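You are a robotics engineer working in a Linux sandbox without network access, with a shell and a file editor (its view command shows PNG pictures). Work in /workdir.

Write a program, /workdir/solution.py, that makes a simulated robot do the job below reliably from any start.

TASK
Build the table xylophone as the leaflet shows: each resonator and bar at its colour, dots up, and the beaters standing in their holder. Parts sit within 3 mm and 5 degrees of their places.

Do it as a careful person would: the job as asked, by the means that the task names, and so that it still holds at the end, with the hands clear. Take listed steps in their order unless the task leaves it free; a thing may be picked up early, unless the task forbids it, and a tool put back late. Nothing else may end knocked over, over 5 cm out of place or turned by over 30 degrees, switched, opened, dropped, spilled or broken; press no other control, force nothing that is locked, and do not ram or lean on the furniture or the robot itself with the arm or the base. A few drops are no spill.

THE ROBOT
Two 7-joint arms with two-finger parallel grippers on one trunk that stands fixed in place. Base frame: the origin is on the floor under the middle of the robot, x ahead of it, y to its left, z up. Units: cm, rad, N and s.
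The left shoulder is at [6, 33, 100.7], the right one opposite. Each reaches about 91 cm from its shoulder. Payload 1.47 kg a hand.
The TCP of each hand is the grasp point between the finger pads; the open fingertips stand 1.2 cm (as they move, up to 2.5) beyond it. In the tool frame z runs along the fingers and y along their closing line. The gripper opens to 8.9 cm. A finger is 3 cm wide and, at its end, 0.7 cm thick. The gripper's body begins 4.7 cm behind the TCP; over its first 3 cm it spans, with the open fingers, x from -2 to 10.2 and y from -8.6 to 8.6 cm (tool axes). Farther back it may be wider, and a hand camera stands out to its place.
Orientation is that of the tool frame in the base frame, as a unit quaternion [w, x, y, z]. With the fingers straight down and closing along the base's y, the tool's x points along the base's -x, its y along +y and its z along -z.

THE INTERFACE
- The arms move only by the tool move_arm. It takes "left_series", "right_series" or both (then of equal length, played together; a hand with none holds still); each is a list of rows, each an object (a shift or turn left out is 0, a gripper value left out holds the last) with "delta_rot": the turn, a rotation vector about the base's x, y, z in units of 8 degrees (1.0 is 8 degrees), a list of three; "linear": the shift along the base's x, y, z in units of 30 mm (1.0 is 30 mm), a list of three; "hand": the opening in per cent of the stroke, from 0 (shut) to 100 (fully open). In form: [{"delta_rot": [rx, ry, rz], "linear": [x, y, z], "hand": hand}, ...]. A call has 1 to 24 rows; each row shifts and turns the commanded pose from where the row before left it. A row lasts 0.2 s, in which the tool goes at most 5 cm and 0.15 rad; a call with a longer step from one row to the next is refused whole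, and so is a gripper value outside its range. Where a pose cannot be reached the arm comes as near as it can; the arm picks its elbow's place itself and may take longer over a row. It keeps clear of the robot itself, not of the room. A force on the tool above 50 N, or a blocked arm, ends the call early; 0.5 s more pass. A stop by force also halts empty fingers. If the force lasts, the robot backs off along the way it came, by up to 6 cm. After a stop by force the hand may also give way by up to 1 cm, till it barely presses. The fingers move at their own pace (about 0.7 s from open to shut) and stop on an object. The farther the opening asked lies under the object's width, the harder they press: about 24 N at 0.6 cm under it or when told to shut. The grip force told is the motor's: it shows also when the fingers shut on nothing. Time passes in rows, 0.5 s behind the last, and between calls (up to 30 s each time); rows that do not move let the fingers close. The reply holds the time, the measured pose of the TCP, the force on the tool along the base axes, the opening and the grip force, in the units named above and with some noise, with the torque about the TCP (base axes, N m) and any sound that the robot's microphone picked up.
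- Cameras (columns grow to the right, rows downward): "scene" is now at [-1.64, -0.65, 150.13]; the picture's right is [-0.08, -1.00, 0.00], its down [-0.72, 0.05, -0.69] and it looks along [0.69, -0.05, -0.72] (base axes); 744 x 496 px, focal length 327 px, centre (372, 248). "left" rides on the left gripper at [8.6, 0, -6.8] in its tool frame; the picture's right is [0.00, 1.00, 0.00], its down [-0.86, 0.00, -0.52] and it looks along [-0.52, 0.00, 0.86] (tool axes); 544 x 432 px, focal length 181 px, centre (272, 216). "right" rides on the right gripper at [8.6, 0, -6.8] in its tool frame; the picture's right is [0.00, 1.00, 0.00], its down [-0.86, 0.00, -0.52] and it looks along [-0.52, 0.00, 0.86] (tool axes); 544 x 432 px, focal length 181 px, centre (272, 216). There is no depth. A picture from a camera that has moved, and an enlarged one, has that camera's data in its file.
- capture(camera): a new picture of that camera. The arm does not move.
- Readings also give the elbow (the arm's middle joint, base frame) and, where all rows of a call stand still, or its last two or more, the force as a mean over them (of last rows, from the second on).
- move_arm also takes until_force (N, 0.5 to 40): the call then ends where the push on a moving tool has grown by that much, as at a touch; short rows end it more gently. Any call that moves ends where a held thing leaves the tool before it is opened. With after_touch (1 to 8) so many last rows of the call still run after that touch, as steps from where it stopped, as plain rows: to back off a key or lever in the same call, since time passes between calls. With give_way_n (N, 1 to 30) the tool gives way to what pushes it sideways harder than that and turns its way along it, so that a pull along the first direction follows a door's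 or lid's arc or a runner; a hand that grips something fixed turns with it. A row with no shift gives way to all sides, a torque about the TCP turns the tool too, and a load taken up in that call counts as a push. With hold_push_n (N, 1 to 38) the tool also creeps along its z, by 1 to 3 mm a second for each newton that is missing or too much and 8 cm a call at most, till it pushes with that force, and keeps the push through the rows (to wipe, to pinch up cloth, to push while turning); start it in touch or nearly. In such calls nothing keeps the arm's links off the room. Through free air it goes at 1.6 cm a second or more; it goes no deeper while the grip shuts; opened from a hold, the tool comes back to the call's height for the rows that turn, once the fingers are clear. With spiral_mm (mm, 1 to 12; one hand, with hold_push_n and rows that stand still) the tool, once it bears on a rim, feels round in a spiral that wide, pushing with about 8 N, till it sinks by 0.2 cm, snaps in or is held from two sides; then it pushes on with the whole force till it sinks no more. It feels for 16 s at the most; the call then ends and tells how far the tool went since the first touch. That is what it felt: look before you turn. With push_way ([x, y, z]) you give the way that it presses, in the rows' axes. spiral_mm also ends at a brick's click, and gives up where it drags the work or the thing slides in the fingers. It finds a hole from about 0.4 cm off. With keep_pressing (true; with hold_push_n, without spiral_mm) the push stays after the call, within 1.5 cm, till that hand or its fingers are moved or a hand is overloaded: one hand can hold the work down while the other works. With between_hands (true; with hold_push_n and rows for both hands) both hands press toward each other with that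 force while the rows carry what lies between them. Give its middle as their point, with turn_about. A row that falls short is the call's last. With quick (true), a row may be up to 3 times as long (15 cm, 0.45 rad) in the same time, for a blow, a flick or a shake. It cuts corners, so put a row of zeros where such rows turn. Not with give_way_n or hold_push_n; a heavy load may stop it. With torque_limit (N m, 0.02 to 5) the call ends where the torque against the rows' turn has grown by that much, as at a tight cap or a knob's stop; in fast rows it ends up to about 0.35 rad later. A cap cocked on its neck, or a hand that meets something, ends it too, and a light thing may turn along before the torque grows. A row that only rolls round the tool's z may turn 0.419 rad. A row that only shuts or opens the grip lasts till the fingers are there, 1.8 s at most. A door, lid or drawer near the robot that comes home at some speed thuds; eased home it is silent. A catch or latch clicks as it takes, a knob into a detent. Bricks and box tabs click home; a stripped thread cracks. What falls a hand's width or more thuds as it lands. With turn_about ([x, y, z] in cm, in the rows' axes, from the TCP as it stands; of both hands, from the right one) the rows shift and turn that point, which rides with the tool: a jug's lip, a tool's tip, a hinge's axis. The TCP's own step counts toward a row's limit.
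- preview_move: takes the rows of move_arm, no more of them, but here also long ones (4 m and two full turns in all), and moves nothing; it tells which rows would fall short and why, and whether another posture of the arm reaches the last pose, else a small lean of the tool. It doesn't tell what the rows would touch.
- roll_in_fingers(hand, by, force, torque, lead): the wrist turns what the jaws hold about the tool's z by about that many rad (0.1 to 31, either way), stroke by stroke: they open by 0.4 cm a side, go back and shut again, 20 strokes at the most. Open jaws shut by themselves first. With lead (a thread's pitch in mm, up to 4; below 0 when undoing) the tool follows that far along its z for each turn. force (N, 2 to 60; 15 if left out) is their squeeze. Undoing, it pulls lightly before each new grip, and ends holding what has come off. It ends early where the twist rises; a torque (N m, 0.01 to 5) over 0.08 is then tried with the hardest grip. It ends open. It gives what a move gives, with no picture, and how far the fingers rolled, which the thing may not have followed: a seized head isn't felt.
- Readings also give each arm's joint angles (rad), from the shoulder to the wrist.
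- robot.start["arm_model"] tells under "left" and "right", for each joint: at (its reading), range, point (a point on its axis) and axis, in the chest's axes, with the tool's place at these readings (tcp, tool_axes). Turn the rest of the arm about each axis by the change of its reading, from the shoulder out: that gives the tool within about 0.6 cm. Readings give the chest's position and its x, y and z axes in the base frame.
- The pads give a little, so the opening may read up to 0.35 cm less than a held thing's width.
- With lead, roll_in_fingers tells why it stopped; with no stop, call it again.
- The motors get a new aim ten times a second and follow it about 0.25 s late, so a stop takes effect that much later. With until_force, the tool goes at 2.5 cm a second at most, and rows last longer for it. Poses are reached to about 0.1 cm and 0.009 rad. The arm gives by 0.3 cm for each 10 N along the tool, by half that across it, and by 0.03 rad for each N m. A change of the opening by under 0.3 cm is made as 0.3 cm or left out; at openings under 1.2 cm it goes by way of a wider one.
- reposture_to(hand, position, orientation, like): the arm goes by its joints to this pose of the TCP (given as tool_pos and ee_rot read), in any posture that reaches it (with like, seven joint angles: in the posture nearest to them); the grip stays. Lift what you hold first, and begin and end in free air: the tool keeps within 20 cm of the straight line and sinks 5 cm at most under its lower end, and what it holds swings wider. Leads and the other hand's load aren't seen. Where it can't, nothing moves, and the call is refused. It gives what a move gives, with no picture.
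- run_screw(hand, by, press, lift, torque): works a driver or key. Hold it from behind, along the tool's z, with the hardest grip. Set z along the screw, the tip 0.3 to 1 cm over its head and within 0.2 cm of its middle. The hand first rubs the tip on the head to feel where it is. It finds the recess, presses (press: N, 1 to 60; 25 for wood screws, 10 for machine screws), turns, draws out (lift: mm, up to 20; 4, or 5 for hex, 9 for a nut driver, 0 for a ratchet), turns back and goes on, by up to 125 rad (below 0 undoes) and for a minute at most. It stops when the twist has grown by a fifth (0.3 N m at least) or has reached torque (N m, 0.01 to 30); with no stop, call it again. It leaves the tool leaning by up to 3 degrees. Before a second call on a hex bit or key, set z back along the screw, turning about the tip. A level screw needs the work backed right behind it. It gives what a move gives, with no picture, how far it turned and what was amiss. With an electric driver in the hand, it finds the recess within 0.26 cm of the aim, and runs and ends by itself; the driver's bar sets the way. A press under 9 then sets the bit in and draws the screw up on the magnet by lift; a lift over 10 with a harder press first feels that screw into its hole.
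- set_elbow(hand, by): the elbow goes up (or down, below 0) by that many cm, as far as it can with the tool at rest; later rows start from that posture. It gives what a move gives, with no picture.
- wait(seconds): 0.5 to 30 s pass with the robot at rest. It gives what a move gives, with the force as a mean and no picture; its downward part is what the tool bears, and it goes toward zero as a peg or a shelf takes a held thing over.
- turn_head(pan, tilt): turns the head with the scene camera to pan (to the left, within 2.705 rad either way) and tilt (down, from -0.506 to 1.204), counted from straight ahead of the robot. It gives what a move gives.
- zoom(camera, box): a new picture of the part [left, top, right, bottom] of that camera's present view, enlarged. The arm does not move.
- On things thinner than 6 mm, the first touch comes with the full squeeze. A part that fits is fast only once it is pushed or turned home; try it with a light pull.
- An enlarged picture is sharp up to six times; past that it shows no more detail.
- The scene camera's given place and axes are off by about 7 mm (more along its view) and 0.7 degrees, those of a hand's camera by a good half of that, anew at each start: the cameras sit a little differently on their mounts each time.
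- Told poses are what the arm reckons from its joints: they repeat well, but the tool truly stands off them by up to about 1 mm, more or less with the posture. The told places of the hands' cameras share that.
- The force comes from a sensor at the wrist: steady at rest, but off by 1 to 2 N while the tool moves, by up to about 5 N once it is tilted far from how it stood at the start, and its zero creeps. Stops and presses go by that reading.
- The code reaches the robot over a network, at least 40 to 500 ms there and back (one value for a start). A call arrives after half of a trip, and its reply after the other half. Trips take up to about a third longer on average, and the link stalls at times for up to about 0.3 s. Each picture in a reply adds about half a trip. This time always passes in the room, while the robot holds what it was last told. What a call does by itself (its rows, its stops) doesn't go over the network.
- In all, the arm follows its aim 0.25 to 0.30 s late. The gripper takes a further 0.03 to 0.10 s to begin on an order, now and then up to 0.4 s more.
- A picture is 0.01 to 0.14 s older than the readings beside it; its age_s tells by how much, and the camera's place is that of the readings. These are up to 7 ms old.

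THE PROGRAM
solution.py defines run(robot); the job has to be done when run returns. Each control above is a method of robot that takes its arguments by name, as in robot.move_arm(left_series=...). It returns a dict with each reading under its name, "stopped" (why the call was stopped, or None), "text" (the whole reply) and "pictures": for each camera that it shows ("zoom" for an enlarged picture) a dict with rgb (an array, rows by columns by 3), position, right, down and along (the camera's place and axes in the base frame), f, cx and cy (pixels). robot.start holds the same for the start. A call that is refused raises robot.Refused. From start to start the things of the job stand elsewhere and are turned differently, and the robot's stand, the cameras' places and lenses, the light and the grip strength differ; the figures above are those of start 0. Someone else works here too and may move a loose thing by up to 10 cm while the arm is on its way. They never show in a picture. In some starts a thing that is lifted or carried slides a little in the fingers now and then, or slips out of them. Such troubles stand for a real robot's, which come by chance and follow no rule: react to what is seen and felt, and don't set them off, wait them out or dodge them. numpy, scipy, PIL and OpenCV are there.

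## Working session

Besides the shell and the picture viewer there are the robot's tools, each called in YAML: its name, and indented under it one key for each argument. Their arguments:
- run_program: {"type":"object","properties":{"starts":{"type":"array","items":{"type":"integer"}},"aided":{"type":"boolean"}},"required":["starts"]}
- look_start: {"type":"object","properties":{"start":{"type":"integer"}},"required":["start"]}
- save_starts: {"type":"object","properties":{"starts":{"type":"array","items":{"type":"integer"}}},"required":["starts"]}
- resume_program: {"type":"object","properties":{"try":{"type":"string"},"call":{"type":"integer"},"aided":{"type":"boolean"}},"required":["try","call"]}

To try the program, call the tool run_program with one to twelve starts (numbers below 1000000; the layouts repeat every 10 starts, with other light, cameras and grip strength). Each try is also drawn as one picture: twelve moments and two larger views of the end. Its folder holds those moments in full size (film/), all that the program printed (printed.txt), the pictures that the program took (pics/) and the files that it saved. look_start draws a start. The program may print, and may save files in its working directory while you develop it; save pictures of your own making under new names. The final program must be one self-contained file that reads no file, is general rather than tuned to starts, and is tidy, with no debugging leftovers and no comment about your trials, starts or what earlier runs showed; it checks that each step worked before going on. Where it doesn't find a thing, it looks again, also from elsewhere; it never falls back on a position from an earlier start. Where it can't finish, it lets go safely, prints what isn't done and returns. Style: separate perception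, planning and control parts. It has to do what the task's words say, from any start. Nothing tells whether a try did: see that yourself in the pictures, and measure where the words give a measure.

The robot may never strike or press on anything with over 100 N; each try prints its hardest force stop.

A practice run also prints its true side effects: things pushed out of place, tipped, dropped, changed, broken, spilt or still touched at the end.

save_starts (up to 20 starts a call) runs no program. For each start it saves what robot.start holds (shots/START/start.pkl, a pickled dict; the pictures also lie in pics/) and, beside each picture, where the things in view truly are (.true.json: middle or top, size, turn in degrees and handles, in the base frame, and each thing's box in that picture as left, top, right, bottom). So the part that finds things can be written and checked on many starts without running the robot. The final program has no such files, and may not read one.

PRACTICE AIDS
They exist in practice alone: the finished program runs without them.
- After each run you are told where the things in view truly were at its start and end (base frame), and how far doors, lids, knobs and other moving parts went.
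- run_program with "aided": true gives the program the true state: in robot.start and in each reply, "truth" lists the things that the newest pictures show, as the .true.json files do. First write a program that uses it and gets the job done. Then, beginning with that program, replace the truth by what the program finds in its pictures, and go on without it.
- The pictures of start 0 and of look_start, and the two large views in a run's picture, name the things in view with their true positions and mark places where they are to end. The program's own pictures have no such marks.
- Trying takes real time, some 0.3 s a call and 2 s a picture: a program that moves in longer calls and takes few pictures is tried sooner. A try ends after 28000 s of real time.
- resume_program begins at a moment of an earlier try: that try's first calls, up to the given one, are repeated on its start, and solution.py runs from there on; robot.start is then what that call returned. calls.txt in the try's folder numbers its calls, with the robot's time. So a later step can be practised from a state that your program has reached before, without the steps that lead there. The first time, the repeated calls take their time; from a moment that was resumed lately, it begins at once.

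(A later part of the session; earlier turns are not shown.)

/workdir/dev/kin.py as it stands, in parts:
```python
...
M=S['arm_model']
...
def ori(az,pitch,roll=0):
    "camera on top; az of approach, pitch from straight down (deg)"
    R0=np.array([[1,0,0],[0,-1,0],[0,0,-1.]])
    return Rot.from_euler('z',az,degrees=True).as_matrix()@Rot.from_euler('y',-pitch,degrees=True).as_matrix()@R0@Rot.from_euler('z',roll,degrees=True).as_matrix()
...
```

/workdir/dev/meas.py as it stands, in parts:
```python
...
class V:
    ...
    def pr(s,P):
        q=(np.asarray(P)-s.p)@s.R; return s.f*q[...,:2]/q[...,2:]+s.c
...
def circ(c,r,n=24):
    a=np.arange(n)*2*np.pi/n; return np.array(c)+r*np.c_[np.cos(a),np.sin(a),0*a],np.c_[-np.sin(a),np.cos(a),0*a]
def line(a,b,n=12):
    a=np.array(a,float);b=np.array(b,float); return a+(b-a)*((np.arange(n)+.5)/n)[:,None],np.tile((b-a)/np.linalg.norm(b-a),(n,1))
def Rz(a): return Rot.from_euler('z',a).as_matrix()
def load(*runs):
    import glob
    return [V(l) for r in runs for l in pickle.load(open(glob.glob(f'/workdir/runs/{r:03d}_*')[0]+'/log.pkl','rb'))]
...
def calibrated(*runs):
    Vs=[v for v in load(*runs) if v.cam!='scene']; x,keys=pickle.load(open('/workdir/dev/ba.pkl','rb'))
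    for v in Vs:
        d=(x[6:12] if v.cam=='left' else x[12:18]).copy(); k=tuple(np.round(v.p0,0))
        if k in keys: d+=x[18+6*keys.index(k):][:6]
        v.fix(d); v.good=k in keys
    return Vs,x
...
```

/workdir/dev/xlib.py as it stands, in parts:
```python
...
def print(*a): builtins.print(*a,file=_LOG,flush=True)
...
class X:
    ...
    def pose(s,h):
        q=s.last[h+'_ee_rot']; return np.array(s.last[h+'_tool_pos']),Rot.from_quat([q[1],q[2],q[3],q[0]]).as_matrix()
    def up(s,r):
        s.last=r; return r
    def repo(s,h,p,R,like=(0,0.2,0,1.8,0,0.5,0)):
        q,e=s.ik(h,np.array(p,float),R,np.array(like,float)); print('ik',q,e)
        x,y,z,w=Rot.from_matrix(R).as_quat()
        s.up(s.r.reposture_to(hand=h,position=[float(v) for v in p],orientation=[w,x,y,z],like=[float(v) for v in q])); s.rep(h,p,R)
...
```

View /workdir/dev/m.png

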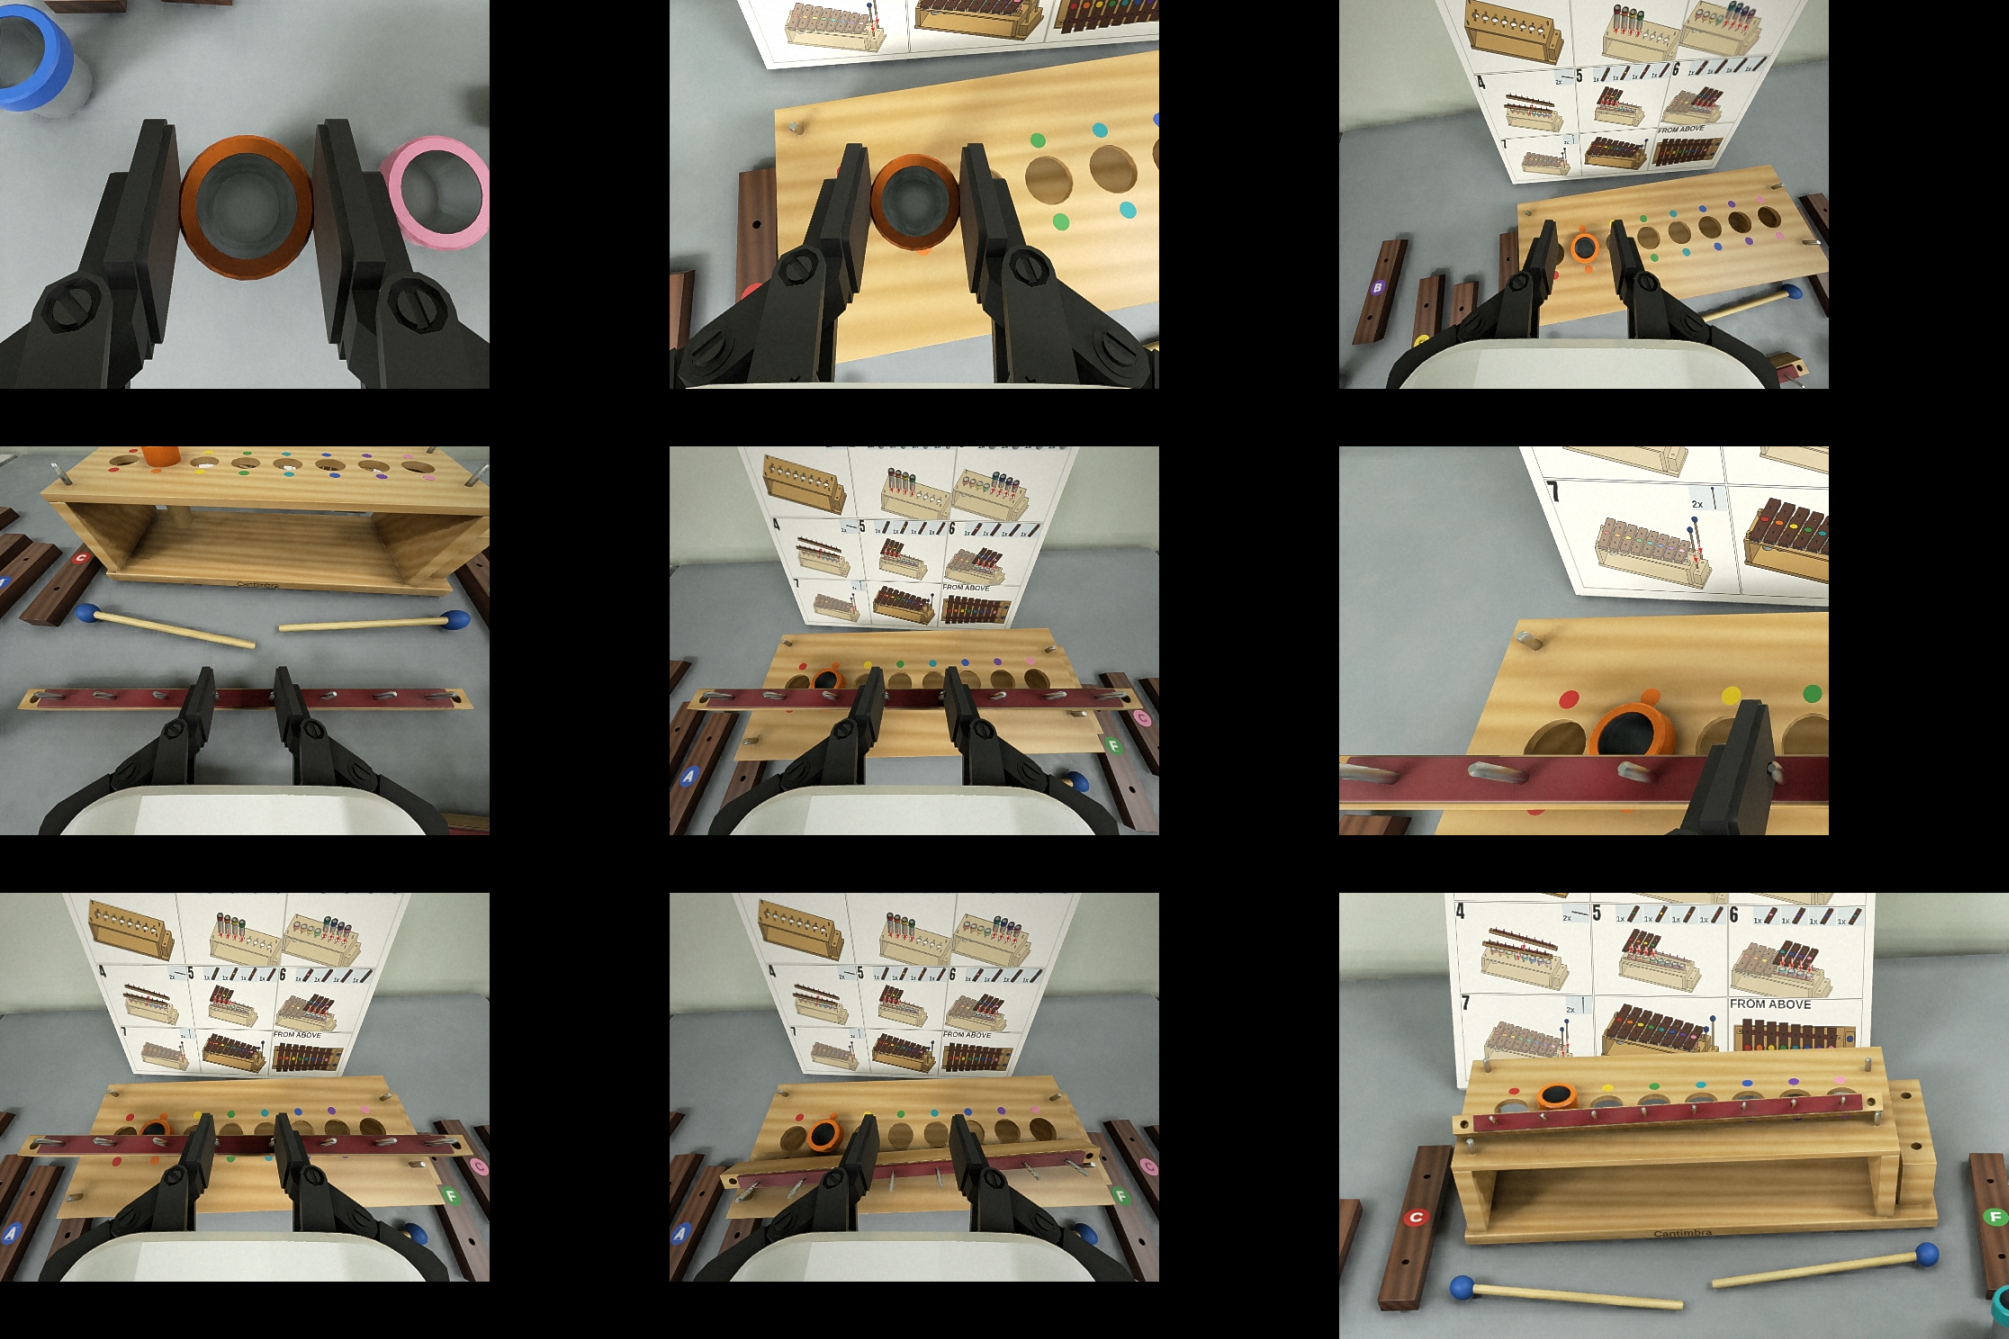

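```bash
cd /workdir/dev && cat > k2.py <<'E'
import numpy as np,pickle
from scipy.spatial.transform import Rotation as Rot
from kin import M,ori
np.set_printoptions(precision=2,suppress=True,linewidth=170)
def rod(a,t):
    K=np.array([[0,-a[2],a[1]],[a[2],0,-a[0]],[-a[1],a[0],0]]); return np.eye(3)+np.sin(t)*K+(1-np.cos(t))*K@K
def fk(h,q):
    m=M[h]; R=np.eye(3); t=np.array([0,0,100.71]); A=[];P=[]
    for a,p,d in zip(np.array(m['axis']),np.array(m['point']),q-m['at']):
        a=a/np.linalg.norm(a); A.append(R@a);P.append(R@p+t); r=rod(a,d); t=t+R@(p-r@p); R=R@r
    p=R@m['tcp']+t; A=np.array(A);P=np.array(P)
    return p,R@np.array(m['tool_axes']).T,np.c_[np.cross(A,p-P),A*25].T,P
def ik(h,p,R,q,n=60):
    q=np.array(q,float)
    for i in range(n):
        a,B,J,P=fk(h,q); e=np.r_[p-a,25*Rot.from_matrix(R@B.T).as_rotvec()]
        if np.linalg.norm(e)<0.005: break
        d=J.T@np.linalg.solve(J@J.T+0.3*np.eye(6),e); q+=d*min(1,0.4/abs(d).max())
    return q,np.linalg.norm(e)
def follow(h,q,p,R,n=30):
    a,B,_,_=fk(h,np.array(q)); w=Rot.from_matrix(R@B.T).as_rotvec()
    for s in np.arange(1,n+1)/n: q,e=ik(h,a+(p-a)*s,Rot.from_rotvec(w*s).as_matrix()@B,q)
    return q,e
if __name__=='__main__':
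    print(follow('left',[0.007,-0.368,-0.009,2.599,-0.014,0.126,0.009],np.array([78,12,98]),ori(-10,45)),'[0.073,0.56,0.234,1.59,-0.644,0.262,0.609]')
    print(follow('left',[0.073,0.56,0.234,1.59,-0.644,0.262,0.609],np.array([60,12,88]),ori(-10,45)),'[0.625, 0.297, -0.363, 2.08, -2.044, -0.003, 2.189]')
    print(follow('left',[0.037,-0.176,0.019,2.738,0.134,-0.293,-0.098],np.array([81,13,95]),ori(-10,50)),'[0.7, 0.77, -0.501, 1.475, 0.869, 0.147, -0.508]')
    def sweep(p,R,q0):
        q,e=ik('left',np.array(p),R,q0,200); print(p,e.round(3)); last=None; out=[]
        for i in range(120):
            J=fk('left',q)[2]; n=np.linalg.svd(J)[2][-1]
            if last is not None and n@last<0: n=-n
            last=n; q,e=ik('left',np.array(p),R,q+0.12*n)
            if i%8==0: P=fk('left',q)[3]; print('  ',(q+np.pi)%(2*np.pi)-np.pi,'elbow',P[3].round(0),'wrist',P[4].round(0))
    sweep([87,2,89],ori(-4,58),[0.3,1,0,0.9,-0.7,0.5,0.7])
    sweep([58,3,79],ori(3,58),[0.5,0.5,0,2,0,-0.5,0])
E
python3 k2.py | sed 's/np.float64//g'
```

```text
(array([ 0.07,  0.56,  0.23,  1.59, -0.64,  0.26,  0.61]), (5.740198884159761e-05)) [0.073,0.56,0.234,1.59,-0.644,0.262,0.609]
(array([ 0.65,  0.3 , -0.39,  2.08, -2.05, -0.01,  2.21]), (8.70201427430986e-05)) [0.625, 0.297, -0.363, 2.08, -2.044, -0.003, 2.189]
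(array([ 0.7 ,  0.76, -0.48,  1.5 ,  0.85,  0.12, -0.5 ]), (5.7192690784674176e-05)) [0.7, 0.77, -0.501, 1.475, 0.869, 0.147, -0.508]
[87, 2, 89] 0.0
   [ 0.42  1.16 -0.14  0.87 -0.9   0.23  1.16] elbow [ 33.  22. 108.] wrist [65. 11. 99.]
   [ 0.18  1.22  0.47  0.82 -1.54  0.46  1.28] elbow [ 34.  26. 107.] wrist [ 65.  11. 100.]
   [-0.02  1.4   1.14  0.85 -2.1   0.72  1.2 ] elbow [ 35.  29. 103.] wrist [ 65.  11. 100.]
   [-0.07  1.72  1.8   0.92 -2.61  0.96  0.98] elbow [35. 30. 97.] wrist [64. 10. 98.]
   [ 0.12  2.02  2.47  0.95 -3.1   1.06  0.67] elbow [34. 26. 92.] wrist [63.  8. 97.]
   [ 0.46  2.11 -3.1   0.93  2.75  1.01  0.38] elbow [31. 21. 90.] wrist [63.  7. 96.]
   [ 0.76  1.98 -2.38  0.87  2.3   0.82  0.15] elbow [29. 16. 93.] wrist [62.  5. 96.]
   [ 0.88  1.72 -1.71  0.82  1.77  0.56  0.  ] elbow [28. 14. 97.] wrist [62.  4. 96.]
   [ 0.85  1.46 -1.11  0.84  1.12  0.3   0.05] elbow [ 29.  14. 102.] wrist [62.  4. 96.]
   [ 0.73  1.28 -0.7   0.93  0.39  0.14  0.39] elbow [ 30.  16. 105.] wrist [63.  7. 96.]
   [ 0.58  1.19 -0.44  0.93 -0.37  0.14  0.88] elbow [ 31.  19. 107.] wrist [64.  9. 98.]
   [ 0.36  1.17  0.01  0.84 -1.09  0.28  1.22] elbow [ 33.  23. 107.] wrist [ 65.  11. 100.]
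   [ 0.12  1.25  0.65  0.82 -1.7   0.53  1.28] elbow [ 35.  26. 106.] wrist [ 65.  11. 100.]
   [-0.05  1.48  1.32  0.87 -2.24  0.79  1.16] elbow [ 36.  29. 102.] wrist [65. 11. 99.]
   [-0.04  1.81  1.98  0.93 -2.75  1.01  0.9 ] elbow [35. 29. 96.] wrist [64. 10. 98.]
[58, 3, 79] 0.0
   [ 1.21  0.89 -0.36  2.02  1.17 -0.64 -0.15] elbow [ 17.  10. 115.] wrist [33.  1. 86.]
   [ 1.58  1.05 -0.8   2.15  0.86 -0.38  0.41] elbow [ 10.   6. 112.] wrist [33.  5. 86.]
   [ 1.69  1.15 -1.02  2.24  0.24 -0.32  1.08] elbow [  7.   5. 110.] wrist [35.  9. 89.]
   [ 1.74  1.24 -1.22  2.22 -0.41 -0.32  1.74] elbow [  6.   4. 108.] wrist [37.  9. 93.]
   [ 1.76  1.42 -1.4   2.11 -1.01 -0.42  2.43] elbow [  6.   3. 104.] wrist [40.  7. 97.]
   [ 1.73  1.92 -1.72  1.98 -1.15 -0.83  2.98] elbow [ 7.  5. 91.] wrist [41.  3. 98.]
   [ 1.47  2.4  -2.23  1.89 -0.96 -1.25 -2.95] elbow [12. 11. 81.] wrist [41.  1. 98.]
   [ 0.98  2.58 -2.9   1.84 -0.76 -1.5  -2.68] elbow [18. 17. 79.] wrist [41. -1. 98.]
   [ 0.45  2.54  2.69  1.79 -0.53 -1.65 -2.42] elbow [23. 22. 79.] wrist [40. -3. 97.]
   [ 0.06  2.28  2.06  1.75 -0.18 -1.77 -2.02] elbow [29. 27. 83.] wrist [39. -5. 95.]
   [-0.05  1.86  1.56  1.76  0.27 -1.75 -1.51] elbow [34. 29. 92.] wrist [37. -6. 92.]
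   [ 0.05  1.38  1.12  1.82  0.7  -1.54 -1.02] elbow [ 35.  27. 104.] wrist [35. -5. 89.]
   [ 0.39  0.99  0.6   1.9   1.   -1.19 -0.63] elbow [ 30.  20. 113.] wrist [34. -3. 87.]
   [ 0.91  0.85 -0.02  1.97  1.15 -0.84 -0.33] elbow [ 22.  13. 116.] wrist [33. -1. 86.]
   [ 1.42  0.96 -0.6   2.07  1.11 -0.49  0.05] elbow [ 13.   7. 114.] wrist [33.  2. 86.]
```

```bash
cd /workdir/dev && cat > e6.py <<'E'
def run(robot):
    x=X(robot)
    x.repo('right',[50,-40,103],ori(0,45))
    x.repo('left',[65,15,100],ori(0,50))
    R=ori(-4,58); p=np.array([85,2,95.])
    x.repo('left',p,R,like=[0.42,1.16,-0.14,0.87,-0.9,0.23,1.16])
    def st(tag):
        P,RR=x.pose('left'); P2,R2=x.fk('left',np.array(x.last['left_joint angles']))
        print(tag,P-p,np.degrees(Rot.from_matrix(RR@R.T).as_rotvec()).round(2),np.degrees(Rot.from_matrix(R2@R.T).as_rotvec()).round(2))
    def mv(lin=(0,0,0),rot=(0,0,0),n=1,z=0,**k):
        x.up(robot.move_arm(left_series=[{'linear':[a/3/n for a in lin],'delta_rot':[a/8/n for a in rot]}]*n+[{}]*z,**k))
    st('start')
    for i in range(3): mv(); st('zero')
    x.up(robot.wait(seconds=1)); st('wait')
    for i in range(8): mv(rot=(0,0,0.1)); st('yaw+.1')
    for i in range(5): mv(rot=(0,0,-0.16)); st('yaw-.16')
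    for i in range(6): mv(lin=(0,0,-0.25)); st('down')
    for i in range(3): mv(lin=(0,0,0.5),n=2,z=2); st('up')
    for i in range(3): mv(lin=(0,0,-0.5),n=3,until_force=5); st('guard')
    for i in range(3): mv(lin=(0.03,0,0)); st('x+.03')
E
cat xlib.py e6.py > ../solution.py
```

```text
(no output)
```

run_program:
  starts: [0]

```text
start 0: the program ran to its end; ended at 44 s after 35 calls; force stops 0; side effects: none; picture: runs/009_start0/film.png
truly, at the start (base frame, cm): xylophone frame middle [81.9, 0.4, 79.4], turned -91.0 degrees; pin rail middle [53.0, -5.2, 76.0], turned -92.0 degrees; pin rail middle [60.4, 3.5, 76.0], turned -87.0 degrees; red resonator middle [58.8, -32.7, 78.1], turned 87.0 degrees; red dot bar middle [77.4, 26.3, 74.7], turned -92.0 degrees; orange resonator middle [55.8, 32.3, 77.6], turned 85.0 degrees; orange dot bar middle [73.3, -38.4, 74.7], turned -93.0 degrees; yellow resonator middle [56.7, -43.7, 77.2], turned 75.0 degrees; yellow dot bar middle [73.2, 39.3, 74.7], turned -90.0 degrees; green resonator middle [69.9, 52.3, 77.1], turned 105.0 degrees; green dot bar middle [73.6, -25.8, 74.7], turned -95.0 degrees; teal resonator middle [60.0, -24.1, 76.7], turned 120.0 degrees; teal dot bar middle [76.2, -46.1, 74.7], turned -104.0 degrees; blue resonator middle [60.6, 40.2, 76.4], turned 91.0 degrees; blue dot bar middle [72.4, 34.0, 74.7], turned -94.0 degrees; purple resonator middle [53.6, -32.7, 76.2], turned 93.0 degrees
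truly, at the end (base frame, cm): xylophone frame middle [81.9, 0.4, 79.4], turned -91.0 degrees; pin rail middle [53.0, -5.2, 76.0], turned -92.0 degrees; pin rail middle [60.4, 3.5, 76.0], turned -87.0 degrees; red resonator middle [58.8, -32.7, 78.1], turned 87.0 degrees; red dot bar middle [77.4, 26.3, 74.7], turned -92.0 degrees; orange resonator middle [55.8, 32.3, 77.6], turned 85.0 degrees; orange dot bar middle [73.3, -38.4, 74.7], turned -93.0 degrees; yellow resonator middle [56.7, -43.7, 77.2], turned 75.0 degrees; yellow dot bar middle [73.2, 39.3, 74.7], turned -90.0 degrees; green resonator middle [69.9, 52.3, 77.1], turned 105.0 degrees; green dot bar middle [73.6, -25.8, 74.7], turned -95.0 degrees; teal resonator middle [60.0, -24.1, 76.7], turned 120.0 degrees; teal dot bar middle [76.2, -46.1, 74.7], turned -104.0 degrees; blue resonator middle [60.6, 40.2, 76.4], turned 91.0 degrees; blue dot bar middle [72.4, 34.0, 74.7], turned -94.0 degrees; purple resonator middle [53.6, -32.7, 76.2], turned 93.0 degrees
```

```bash
cd /workdir/dev && tail -n +6 ../runs/009_start0/out.txt | sed -E 's/ +/ /g' | cut -c1-150; cat ../runs/009_start0/calls.txt | head -4
```

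```text
left t 11.1 to [85. 2. 95.] err [ 0.04 -0.02 0.02] [0.07 0.2 0.104] q [0.436, 0.963, -0.117, 1.052, -0.913, 0.257, 1.141] F [0.1, 1.7, 0.4] w 8.87 
start [ 0.04 -0.02 0.02] [0.07 0.2 0.1 ] [0.13 0.1 0.17]
zero [0.03 0. 0.01] [0.07 0.2 0.1 ] [0.11 0.14 0.11]
zero [0.03 0. 0.01] [0.07 0.2 0.1 ] [0.21 0.13 0.05]
zero [0.03 0. 0.01] [0.07 0.2 0.1 ] [0.21 0.13 0.05]
wait [0.03 0. 0.01] [0.07 0.2 0.1 ] [0.21 0.13 0.05]
yaw+.1 [0.03 0. 0.01] [0.07 0.2 0.1 ] [0.21 0.13 0.05]
yaw+.1 [0.03 0. 0.01] [0.07 0.2 0.1 ] [0.21 0.13 0.05]
yaw+.1 [0.03 0. 0.01] [0.07 0.2 0.1 ] [0.21 0.13 0.05]
yaw+.1 [ 0.01 -0.07 0.02] [0.1 0.2 0.52] [0.14 0.23 0.51]
yaw+.1 [ 0.03 -0.01 0.01] [0.1 0.2 0.52] [0.22 0.16 0.59]
yaw+.1 [ 0.03 -0.01 0.01] [0.1 0.2 0.52] [0.22 0.16 0.59]
yaw+.1 [ 0.03 -0.01 0.01] [0.1 0.2 0.52] [0.22 0.16 0.59]
yaw+.1 [ 0.03 -0.01 0.01] [0.1 0.2 0.52] [0.22 0.16 0.59]
yaw-.16 [ 0.03 -0.01 0.01] [0.1 0.2 0.52] [0.22 0.16 0.59]
yaw-.16 [ 0.03 -0.01 0.01] [0.1 0.2 0.52] [0.22 0.16 0.59]
yaw-.16 [ 0.03 -0.01 0.01] [0.1 0.2 0.52] [0.22 0.16 0.59]
yaw-.16 [0.04 0.02 0.01] [0.07 0.1 0.11] [0.2 0.1 0.17]
yaw-.16 [0.03 0. 0.02] [0.07 0.1 0.11] [0.2 0.1 0.06]
down [ 0.03 -0.03 -0.23] [0.13 0.2 0. ] [ 0.11 0.16 -0.01]
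down [ 0.02 -0.02 -0.48] [0.12 0.1 0.01] [0.12 0.13 0.04]
down [ 0.01 -0.02 -0.72] [0.07 0.2 0.1 ] [0.11 0.13 0.16]
down [ 0.03 0.01 -0.97] [0.07 0.2 0.1 ] [0.13 0.13 0.09]
down [ 0.02 -0.04 -1.17] [0.06 0.04 0.1 ] [0.17 0.08 0.04]
down [ 0.03 -0.07 -1.52] [0.22 0.04 0.06] [ 0.17 0.1 -0.01]
up [ 0.03 -0.03 -0.97] [0.06 0.04 0.1 ] [0.28 0.09 0.1 ]
up [ 0.02 0.04 -0.49] [0.06 0.04 0.1 ] [0.05 0.08 0.07]
up [ 0.03 0. -0.01] [0.06 0.04 0.1 ] [0.07 0.08 0.04]
guard [ 0.03 -0.03 -0.53] [0.13 0.2 0. ] [0.13 0.16 0.1 ]
guard [ 0.05 0.03 -0.98] [0.17 0.2 0.16] [0.13 0.09 0.03]
guard [ 0.02 0. -1.56] [0.12 0.04 0. ] [0.12 0.06 0.01]
x+.03 [ 0.03 0. -1.55] [0.12 0.04 0. ] [ 0.06 0.12 -0.01]
x+.03 [ 0.03 0.01 -1.55] [0.12 0.04 0. ] [ 0.06 0.12 -0.01]
x+.03 [ 0.14 -0.03 -1.53] [0.12 0.04 0. ] [0.02 0.03 0.03]
1 3.4 s reposture_to
2 8.8 s reposture_to
3 11.1 s reposture_to
4 11.9 s move_arm
```

```bash
cd /workdir/dev && cat > k3.py <<'E'
import numpy as np,re,glob
from meas import *
P=[]
for f in ['../runs/005_start0/printed.txt']+glob.glob('../runs/00[6-9]*/out.txt'):
    for l in open(f):
        m=re.match(r'left t \S+ to \[(.*?)\] err \[(.*?)\]',l)
        if m and 'stopped' not in l:
            e=np.array(m[2].split(),float)
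            if abs(e).max()<.3: P.append(np.array(m[1].split(),float)+e)
P=np.array(P); print(len(P))
def scan(x,lo,hi):
    g=np.arange(lo,hi,(hi-lo)/60000); s=abs(np.exp(2j*np.pi*x[:,None]/g).mean(0)); k=s.argmax(); return round(g[k],5),round(s[k],2)
print([scan(np.unique(P[:,i].round(3)),0.07,0.2) for i in range(3)])
Rm=np.array([[0,-.8549,-.5189],[1,0,0],[0,-.5189,.8549]])
Rs=[];seen=set()
for v in load(4,5,6,8):
    k=tuple(v.p0.round(0))
    if v.cam=='left' and k not in seen: seen.add(k); Rs.append(v.R0@Rm.T)
r=Rot.from_matrix(np.array(Rs)); print(len(r))
print(r.as_euler('xyz',degrees=True).round(2).T)
E
python3 k3.py | sed 's/np.float64//g'
```

```text
90
[((0.2), (0.27)), ((0.19999), (0.35)), ((0.07004), (0.24))]
25
[[ 179.94  179.97 -179.92 -179.97  179.71 -179.44  179.96 -179.97 -179.94  179.64  179.98  179.98 -179.47 -179.39  179.84 -179.79  179.59 -179.67  179.79 -179.72
  -179.58  179.45  179.33 -179.73 -179.8 ]
 [ -45.12  -45.22  -45.17  -55.07  -65.06  -50.27  -45.12  -45.02  -45.38  -45.41  -50.07  -40.1   -45.27  -45.03  -55.06  -45.07  -50.33  -50.2   -50.09  -50.16
   -58.29  -58.28  -58.22  -58.38  -58.86]
 [  -9.93   -9.93   -0.03  -15.16   15.3   -45.14    0.05    0.      0.01    0.14   -0.09   30.22   -0.2    -0.21   10.05    0.1     0.44   -0.16  -10.14  -10.46
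     2.53    3.41    3.44   -2.54   -3.06]]
```

```bash
cd /workdir/dev && cat > c1.py <<'E'
from meas import *
import colorsys
def samp(v,P):
    uv=v.pr(np.atleast_2d(P)).astype(np.float32); H,W=v.rgb.shape[:2]; ok=(uv[:,0]>2)&(uv[:,0]<W-3)&(uv[:,1]>2)&(uv[:,1]<H-3)
    if ok.mean()<0.8: return None
    return np.median(cv2.remap(v.img,uv[ok,0][None],uv[ok,1][None],cv2.INTER_LINEAR)[0],0)
for s in range(0,20):
    S=pickle.load(open(f'/workdir/shots/{s}/start.pkl','rb')); o=[]
    for c in ('scene','left','right'):
        v=V(dict(cam=c,pic=S['pictures'][c])); g=np.array([[x,y,74] for x in np.arange(51,68,1.) for y in np.arange(-25,25,2.)])
        t=samp(v,g); o.append('None' if t is None else f"{(t/t[1]).round(2)} {t[1]:.0f}")
    print(s,*o)
A,g=calibrated(4,5,6,8); R=Rz(g[3]); t=g[:3]
def rep(name,P,vs):
    out=[]
    for v in vs:
        c=samp(v,P)
        if c is not None and c.max()>45: h,s,val=colorsys.rgb_to_hsv(*c); out.append((h*360,s,val))
    if out: out=np.array(out); out[:,0]=(out[:,0]+30)%360-30; print(name,len(out),np.percentile(out,[15,50,85],axis=0).T.round(2).tolist())
vs=[v for v in A[:62] if v.f>300]
for k in range(8): rep(f'dot{k}',circ([2.5,(3.5-k)*4.2,0],0.25)[0]@R.T+t,vs)
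rep('deck',line([5,-12,0],[5,-5,0])[0]@R.T+t,vs)
vs=[v for v in A if v.f>170][:82]
rep('felt',line([60.4,0,75.9],[60.2,8,75.9])[0],vs); rep('bar',line([66,39.3,75.4],[71,39.3,75.4])[0],vs); rep('ball',[68.7,21.2,75.1],vs);rep('stick',line([68,16.6,75],[66.3,5.6,74.6])[0],vs)
rep('table',line([64,-5,74],[64,-15,74])[0],vs)
rep('orangeC',circ([55.76,32.2,81.3],1.45)[0],vs); rep('pinkC',circ([56.2,26,78.1],1.45)[0],vs); rep('blueC',circ([60.55,40.1,78.8],1.45)[0],vs)
E
python3 c1.py
```

```text
0 [1.01 1.   0.95] 105 [0.99 1.   0.96] 99 [0.96 1.   0.94] 110
1 [1.01 1.   0.96] 114 [1.   1.   0.96] 108 [1.1 1.  0.9] 111
2 [1.04 1.   0.92] 93 [1.06 1.   0.93] 106 [1.03 1.   0.94] 93
3 [1.01 1.   0.94] 86 [1.08 1.   0.9 ] 89 [1.07 1.   0.9 ] 99
4 [1.03 1.   0.91] 106 [0.99 1.   0.92] 121 [1.   1.   0.91] 117
5 [1.06 1.   0.88] 98 [0.99 1.   0.93] 108 [1.02 1.   0.9 ] 114
6 [1.08 1.   0.81] 104 [1.14 1.   0.83] 112 [1.16 1.   0.84] 107
7 [1.08 1.   0.82] 98 [1.04 1.   0.86] 92 [1.06 1.   0.86] 76
8 [1.05 1.   0.89] 95 [1.11 1.   0.91] 87 [1.11 1.   0.9 ] 93
9 [1.02 1.   0.94] 107 [0.98 1.   0.95] 107 [1.06 1.   0.9 ] 126
10 [0.97 1.   0.95] 101 [1.02 1.   0.91] 95 [1.01 1.   0.91] 100
11 [1.04 1.   0.92] 110 [1.07 1.   0.91] 128 [1.02 1.   0.91] 138
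12 [1.03 1.   0.87] 102 [1.13 1.   0.82] 107 [1.01 1.   0.85] 106
13 [0.98 1.   0.9 ] 92 [0.99 1.   0.91] 105 [0.96 1.   0.91] 94
14 [0.98 1.   0.93] 96 [1.   1.   0.87] 72 [0.98 1.   0.91] 81
15 [1.09 1.   0.86] 93 [1.08 1.   0.85] 98 [1.06 1.   0.89] 96
16 [1.06 1.   0.84] 106 [1.03 1.   0.84] 119 [1.02 1.   0.86] 98
17 [1.11 1.   0.86] 95 [1.05 1.   0.9 ] 91 [1.05 1.   0.89] 115
18 [1.03 1.   0.91] 91 [1.04 1.   0.9 ] 94 [1.05 1.   0.87] 109
19 [1.04 1.   0.89] 106 [1.05 1.   0.92] 104 [1.02 1.   0.93] 108
dot0 10 [[3.36, 3.67, 4.08], [0.71, 0.72, 0.73], [183.45, 189.51, 210.74]]
dot1 13 [[27.35, 27.51, 29.1], [0.78, 0.8, 0.82], [212.47, 220.41, 239.45]]
dot2 17 [[52.47, 52.8, 54.65], [0.75, 0.77, 0.78], [217.14, 225.65, 242.46]]
dot3 17 [[120.36, 121.7, 122.4], [0.49, 0.53, 0.55], [148.54, 156.8, 170.66]]
dot4 15 [[179.06, 179.56, 180.62], [0.65, 0.71, 0.73], [148.97, 157.6, 177.48]]
dot5 18 [[219.1, 219.55, 220.71], [0.63, 0.68, 0.7], [157.45, 169.07, 191.32]]
dot6 13 [[265.62, 266.53, 267.99], [0.49, 0.53, 0.54], [144.79, 157.69, 175.54]]
dot7 12 [[-19.73, -18.83, -16.9], [0.3, 0.31, 0.33], [200.03, 216.07, 243.88]]
deck 17 [[40.08, 43.51, 44.3], [0.43, 0.44, 0.44], [182.96, 196.12, 217.9]]
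felt 26 [[1.15, 2.1, 3.8], [0.44, 0.59, 0.62], [82.23, 94.22, 111.28]]
bar 33 [[24.11, 26.2, 28.47], [0.43, 0.49, 0.53], [80.48, 94.97, 113.21]]
ball 40 [[216.49, 217.69, 218.25], [0.57, 0.63, 0.66], [101.19, 129.88, 153.36]]
stick 36 [[43.98, 45.57, 49.3], [0.34, 0.37, 0.4], [154.0, 188.68, 204.53]]
table 21 [[116.5, 138.88, 146.39], [0.04, 0.05, 0.07], [104.48, 118.02, 159.39]]
orangeC 28 [[23.38, 25.56, 27.99], [0.58, 0.7, 0.82], [159.97, 182.65, 213.3]]
pinkC 25 [[-16.77, -16.17, -14.11], [0.29, 0.33, 0.38], [161.64, 190.0, 208.88]]
blueC 26 [[219.54, 220.06, 221.55], [0.44, 0.64, 0.71], [100.18, 139.93, 160.31]]
```

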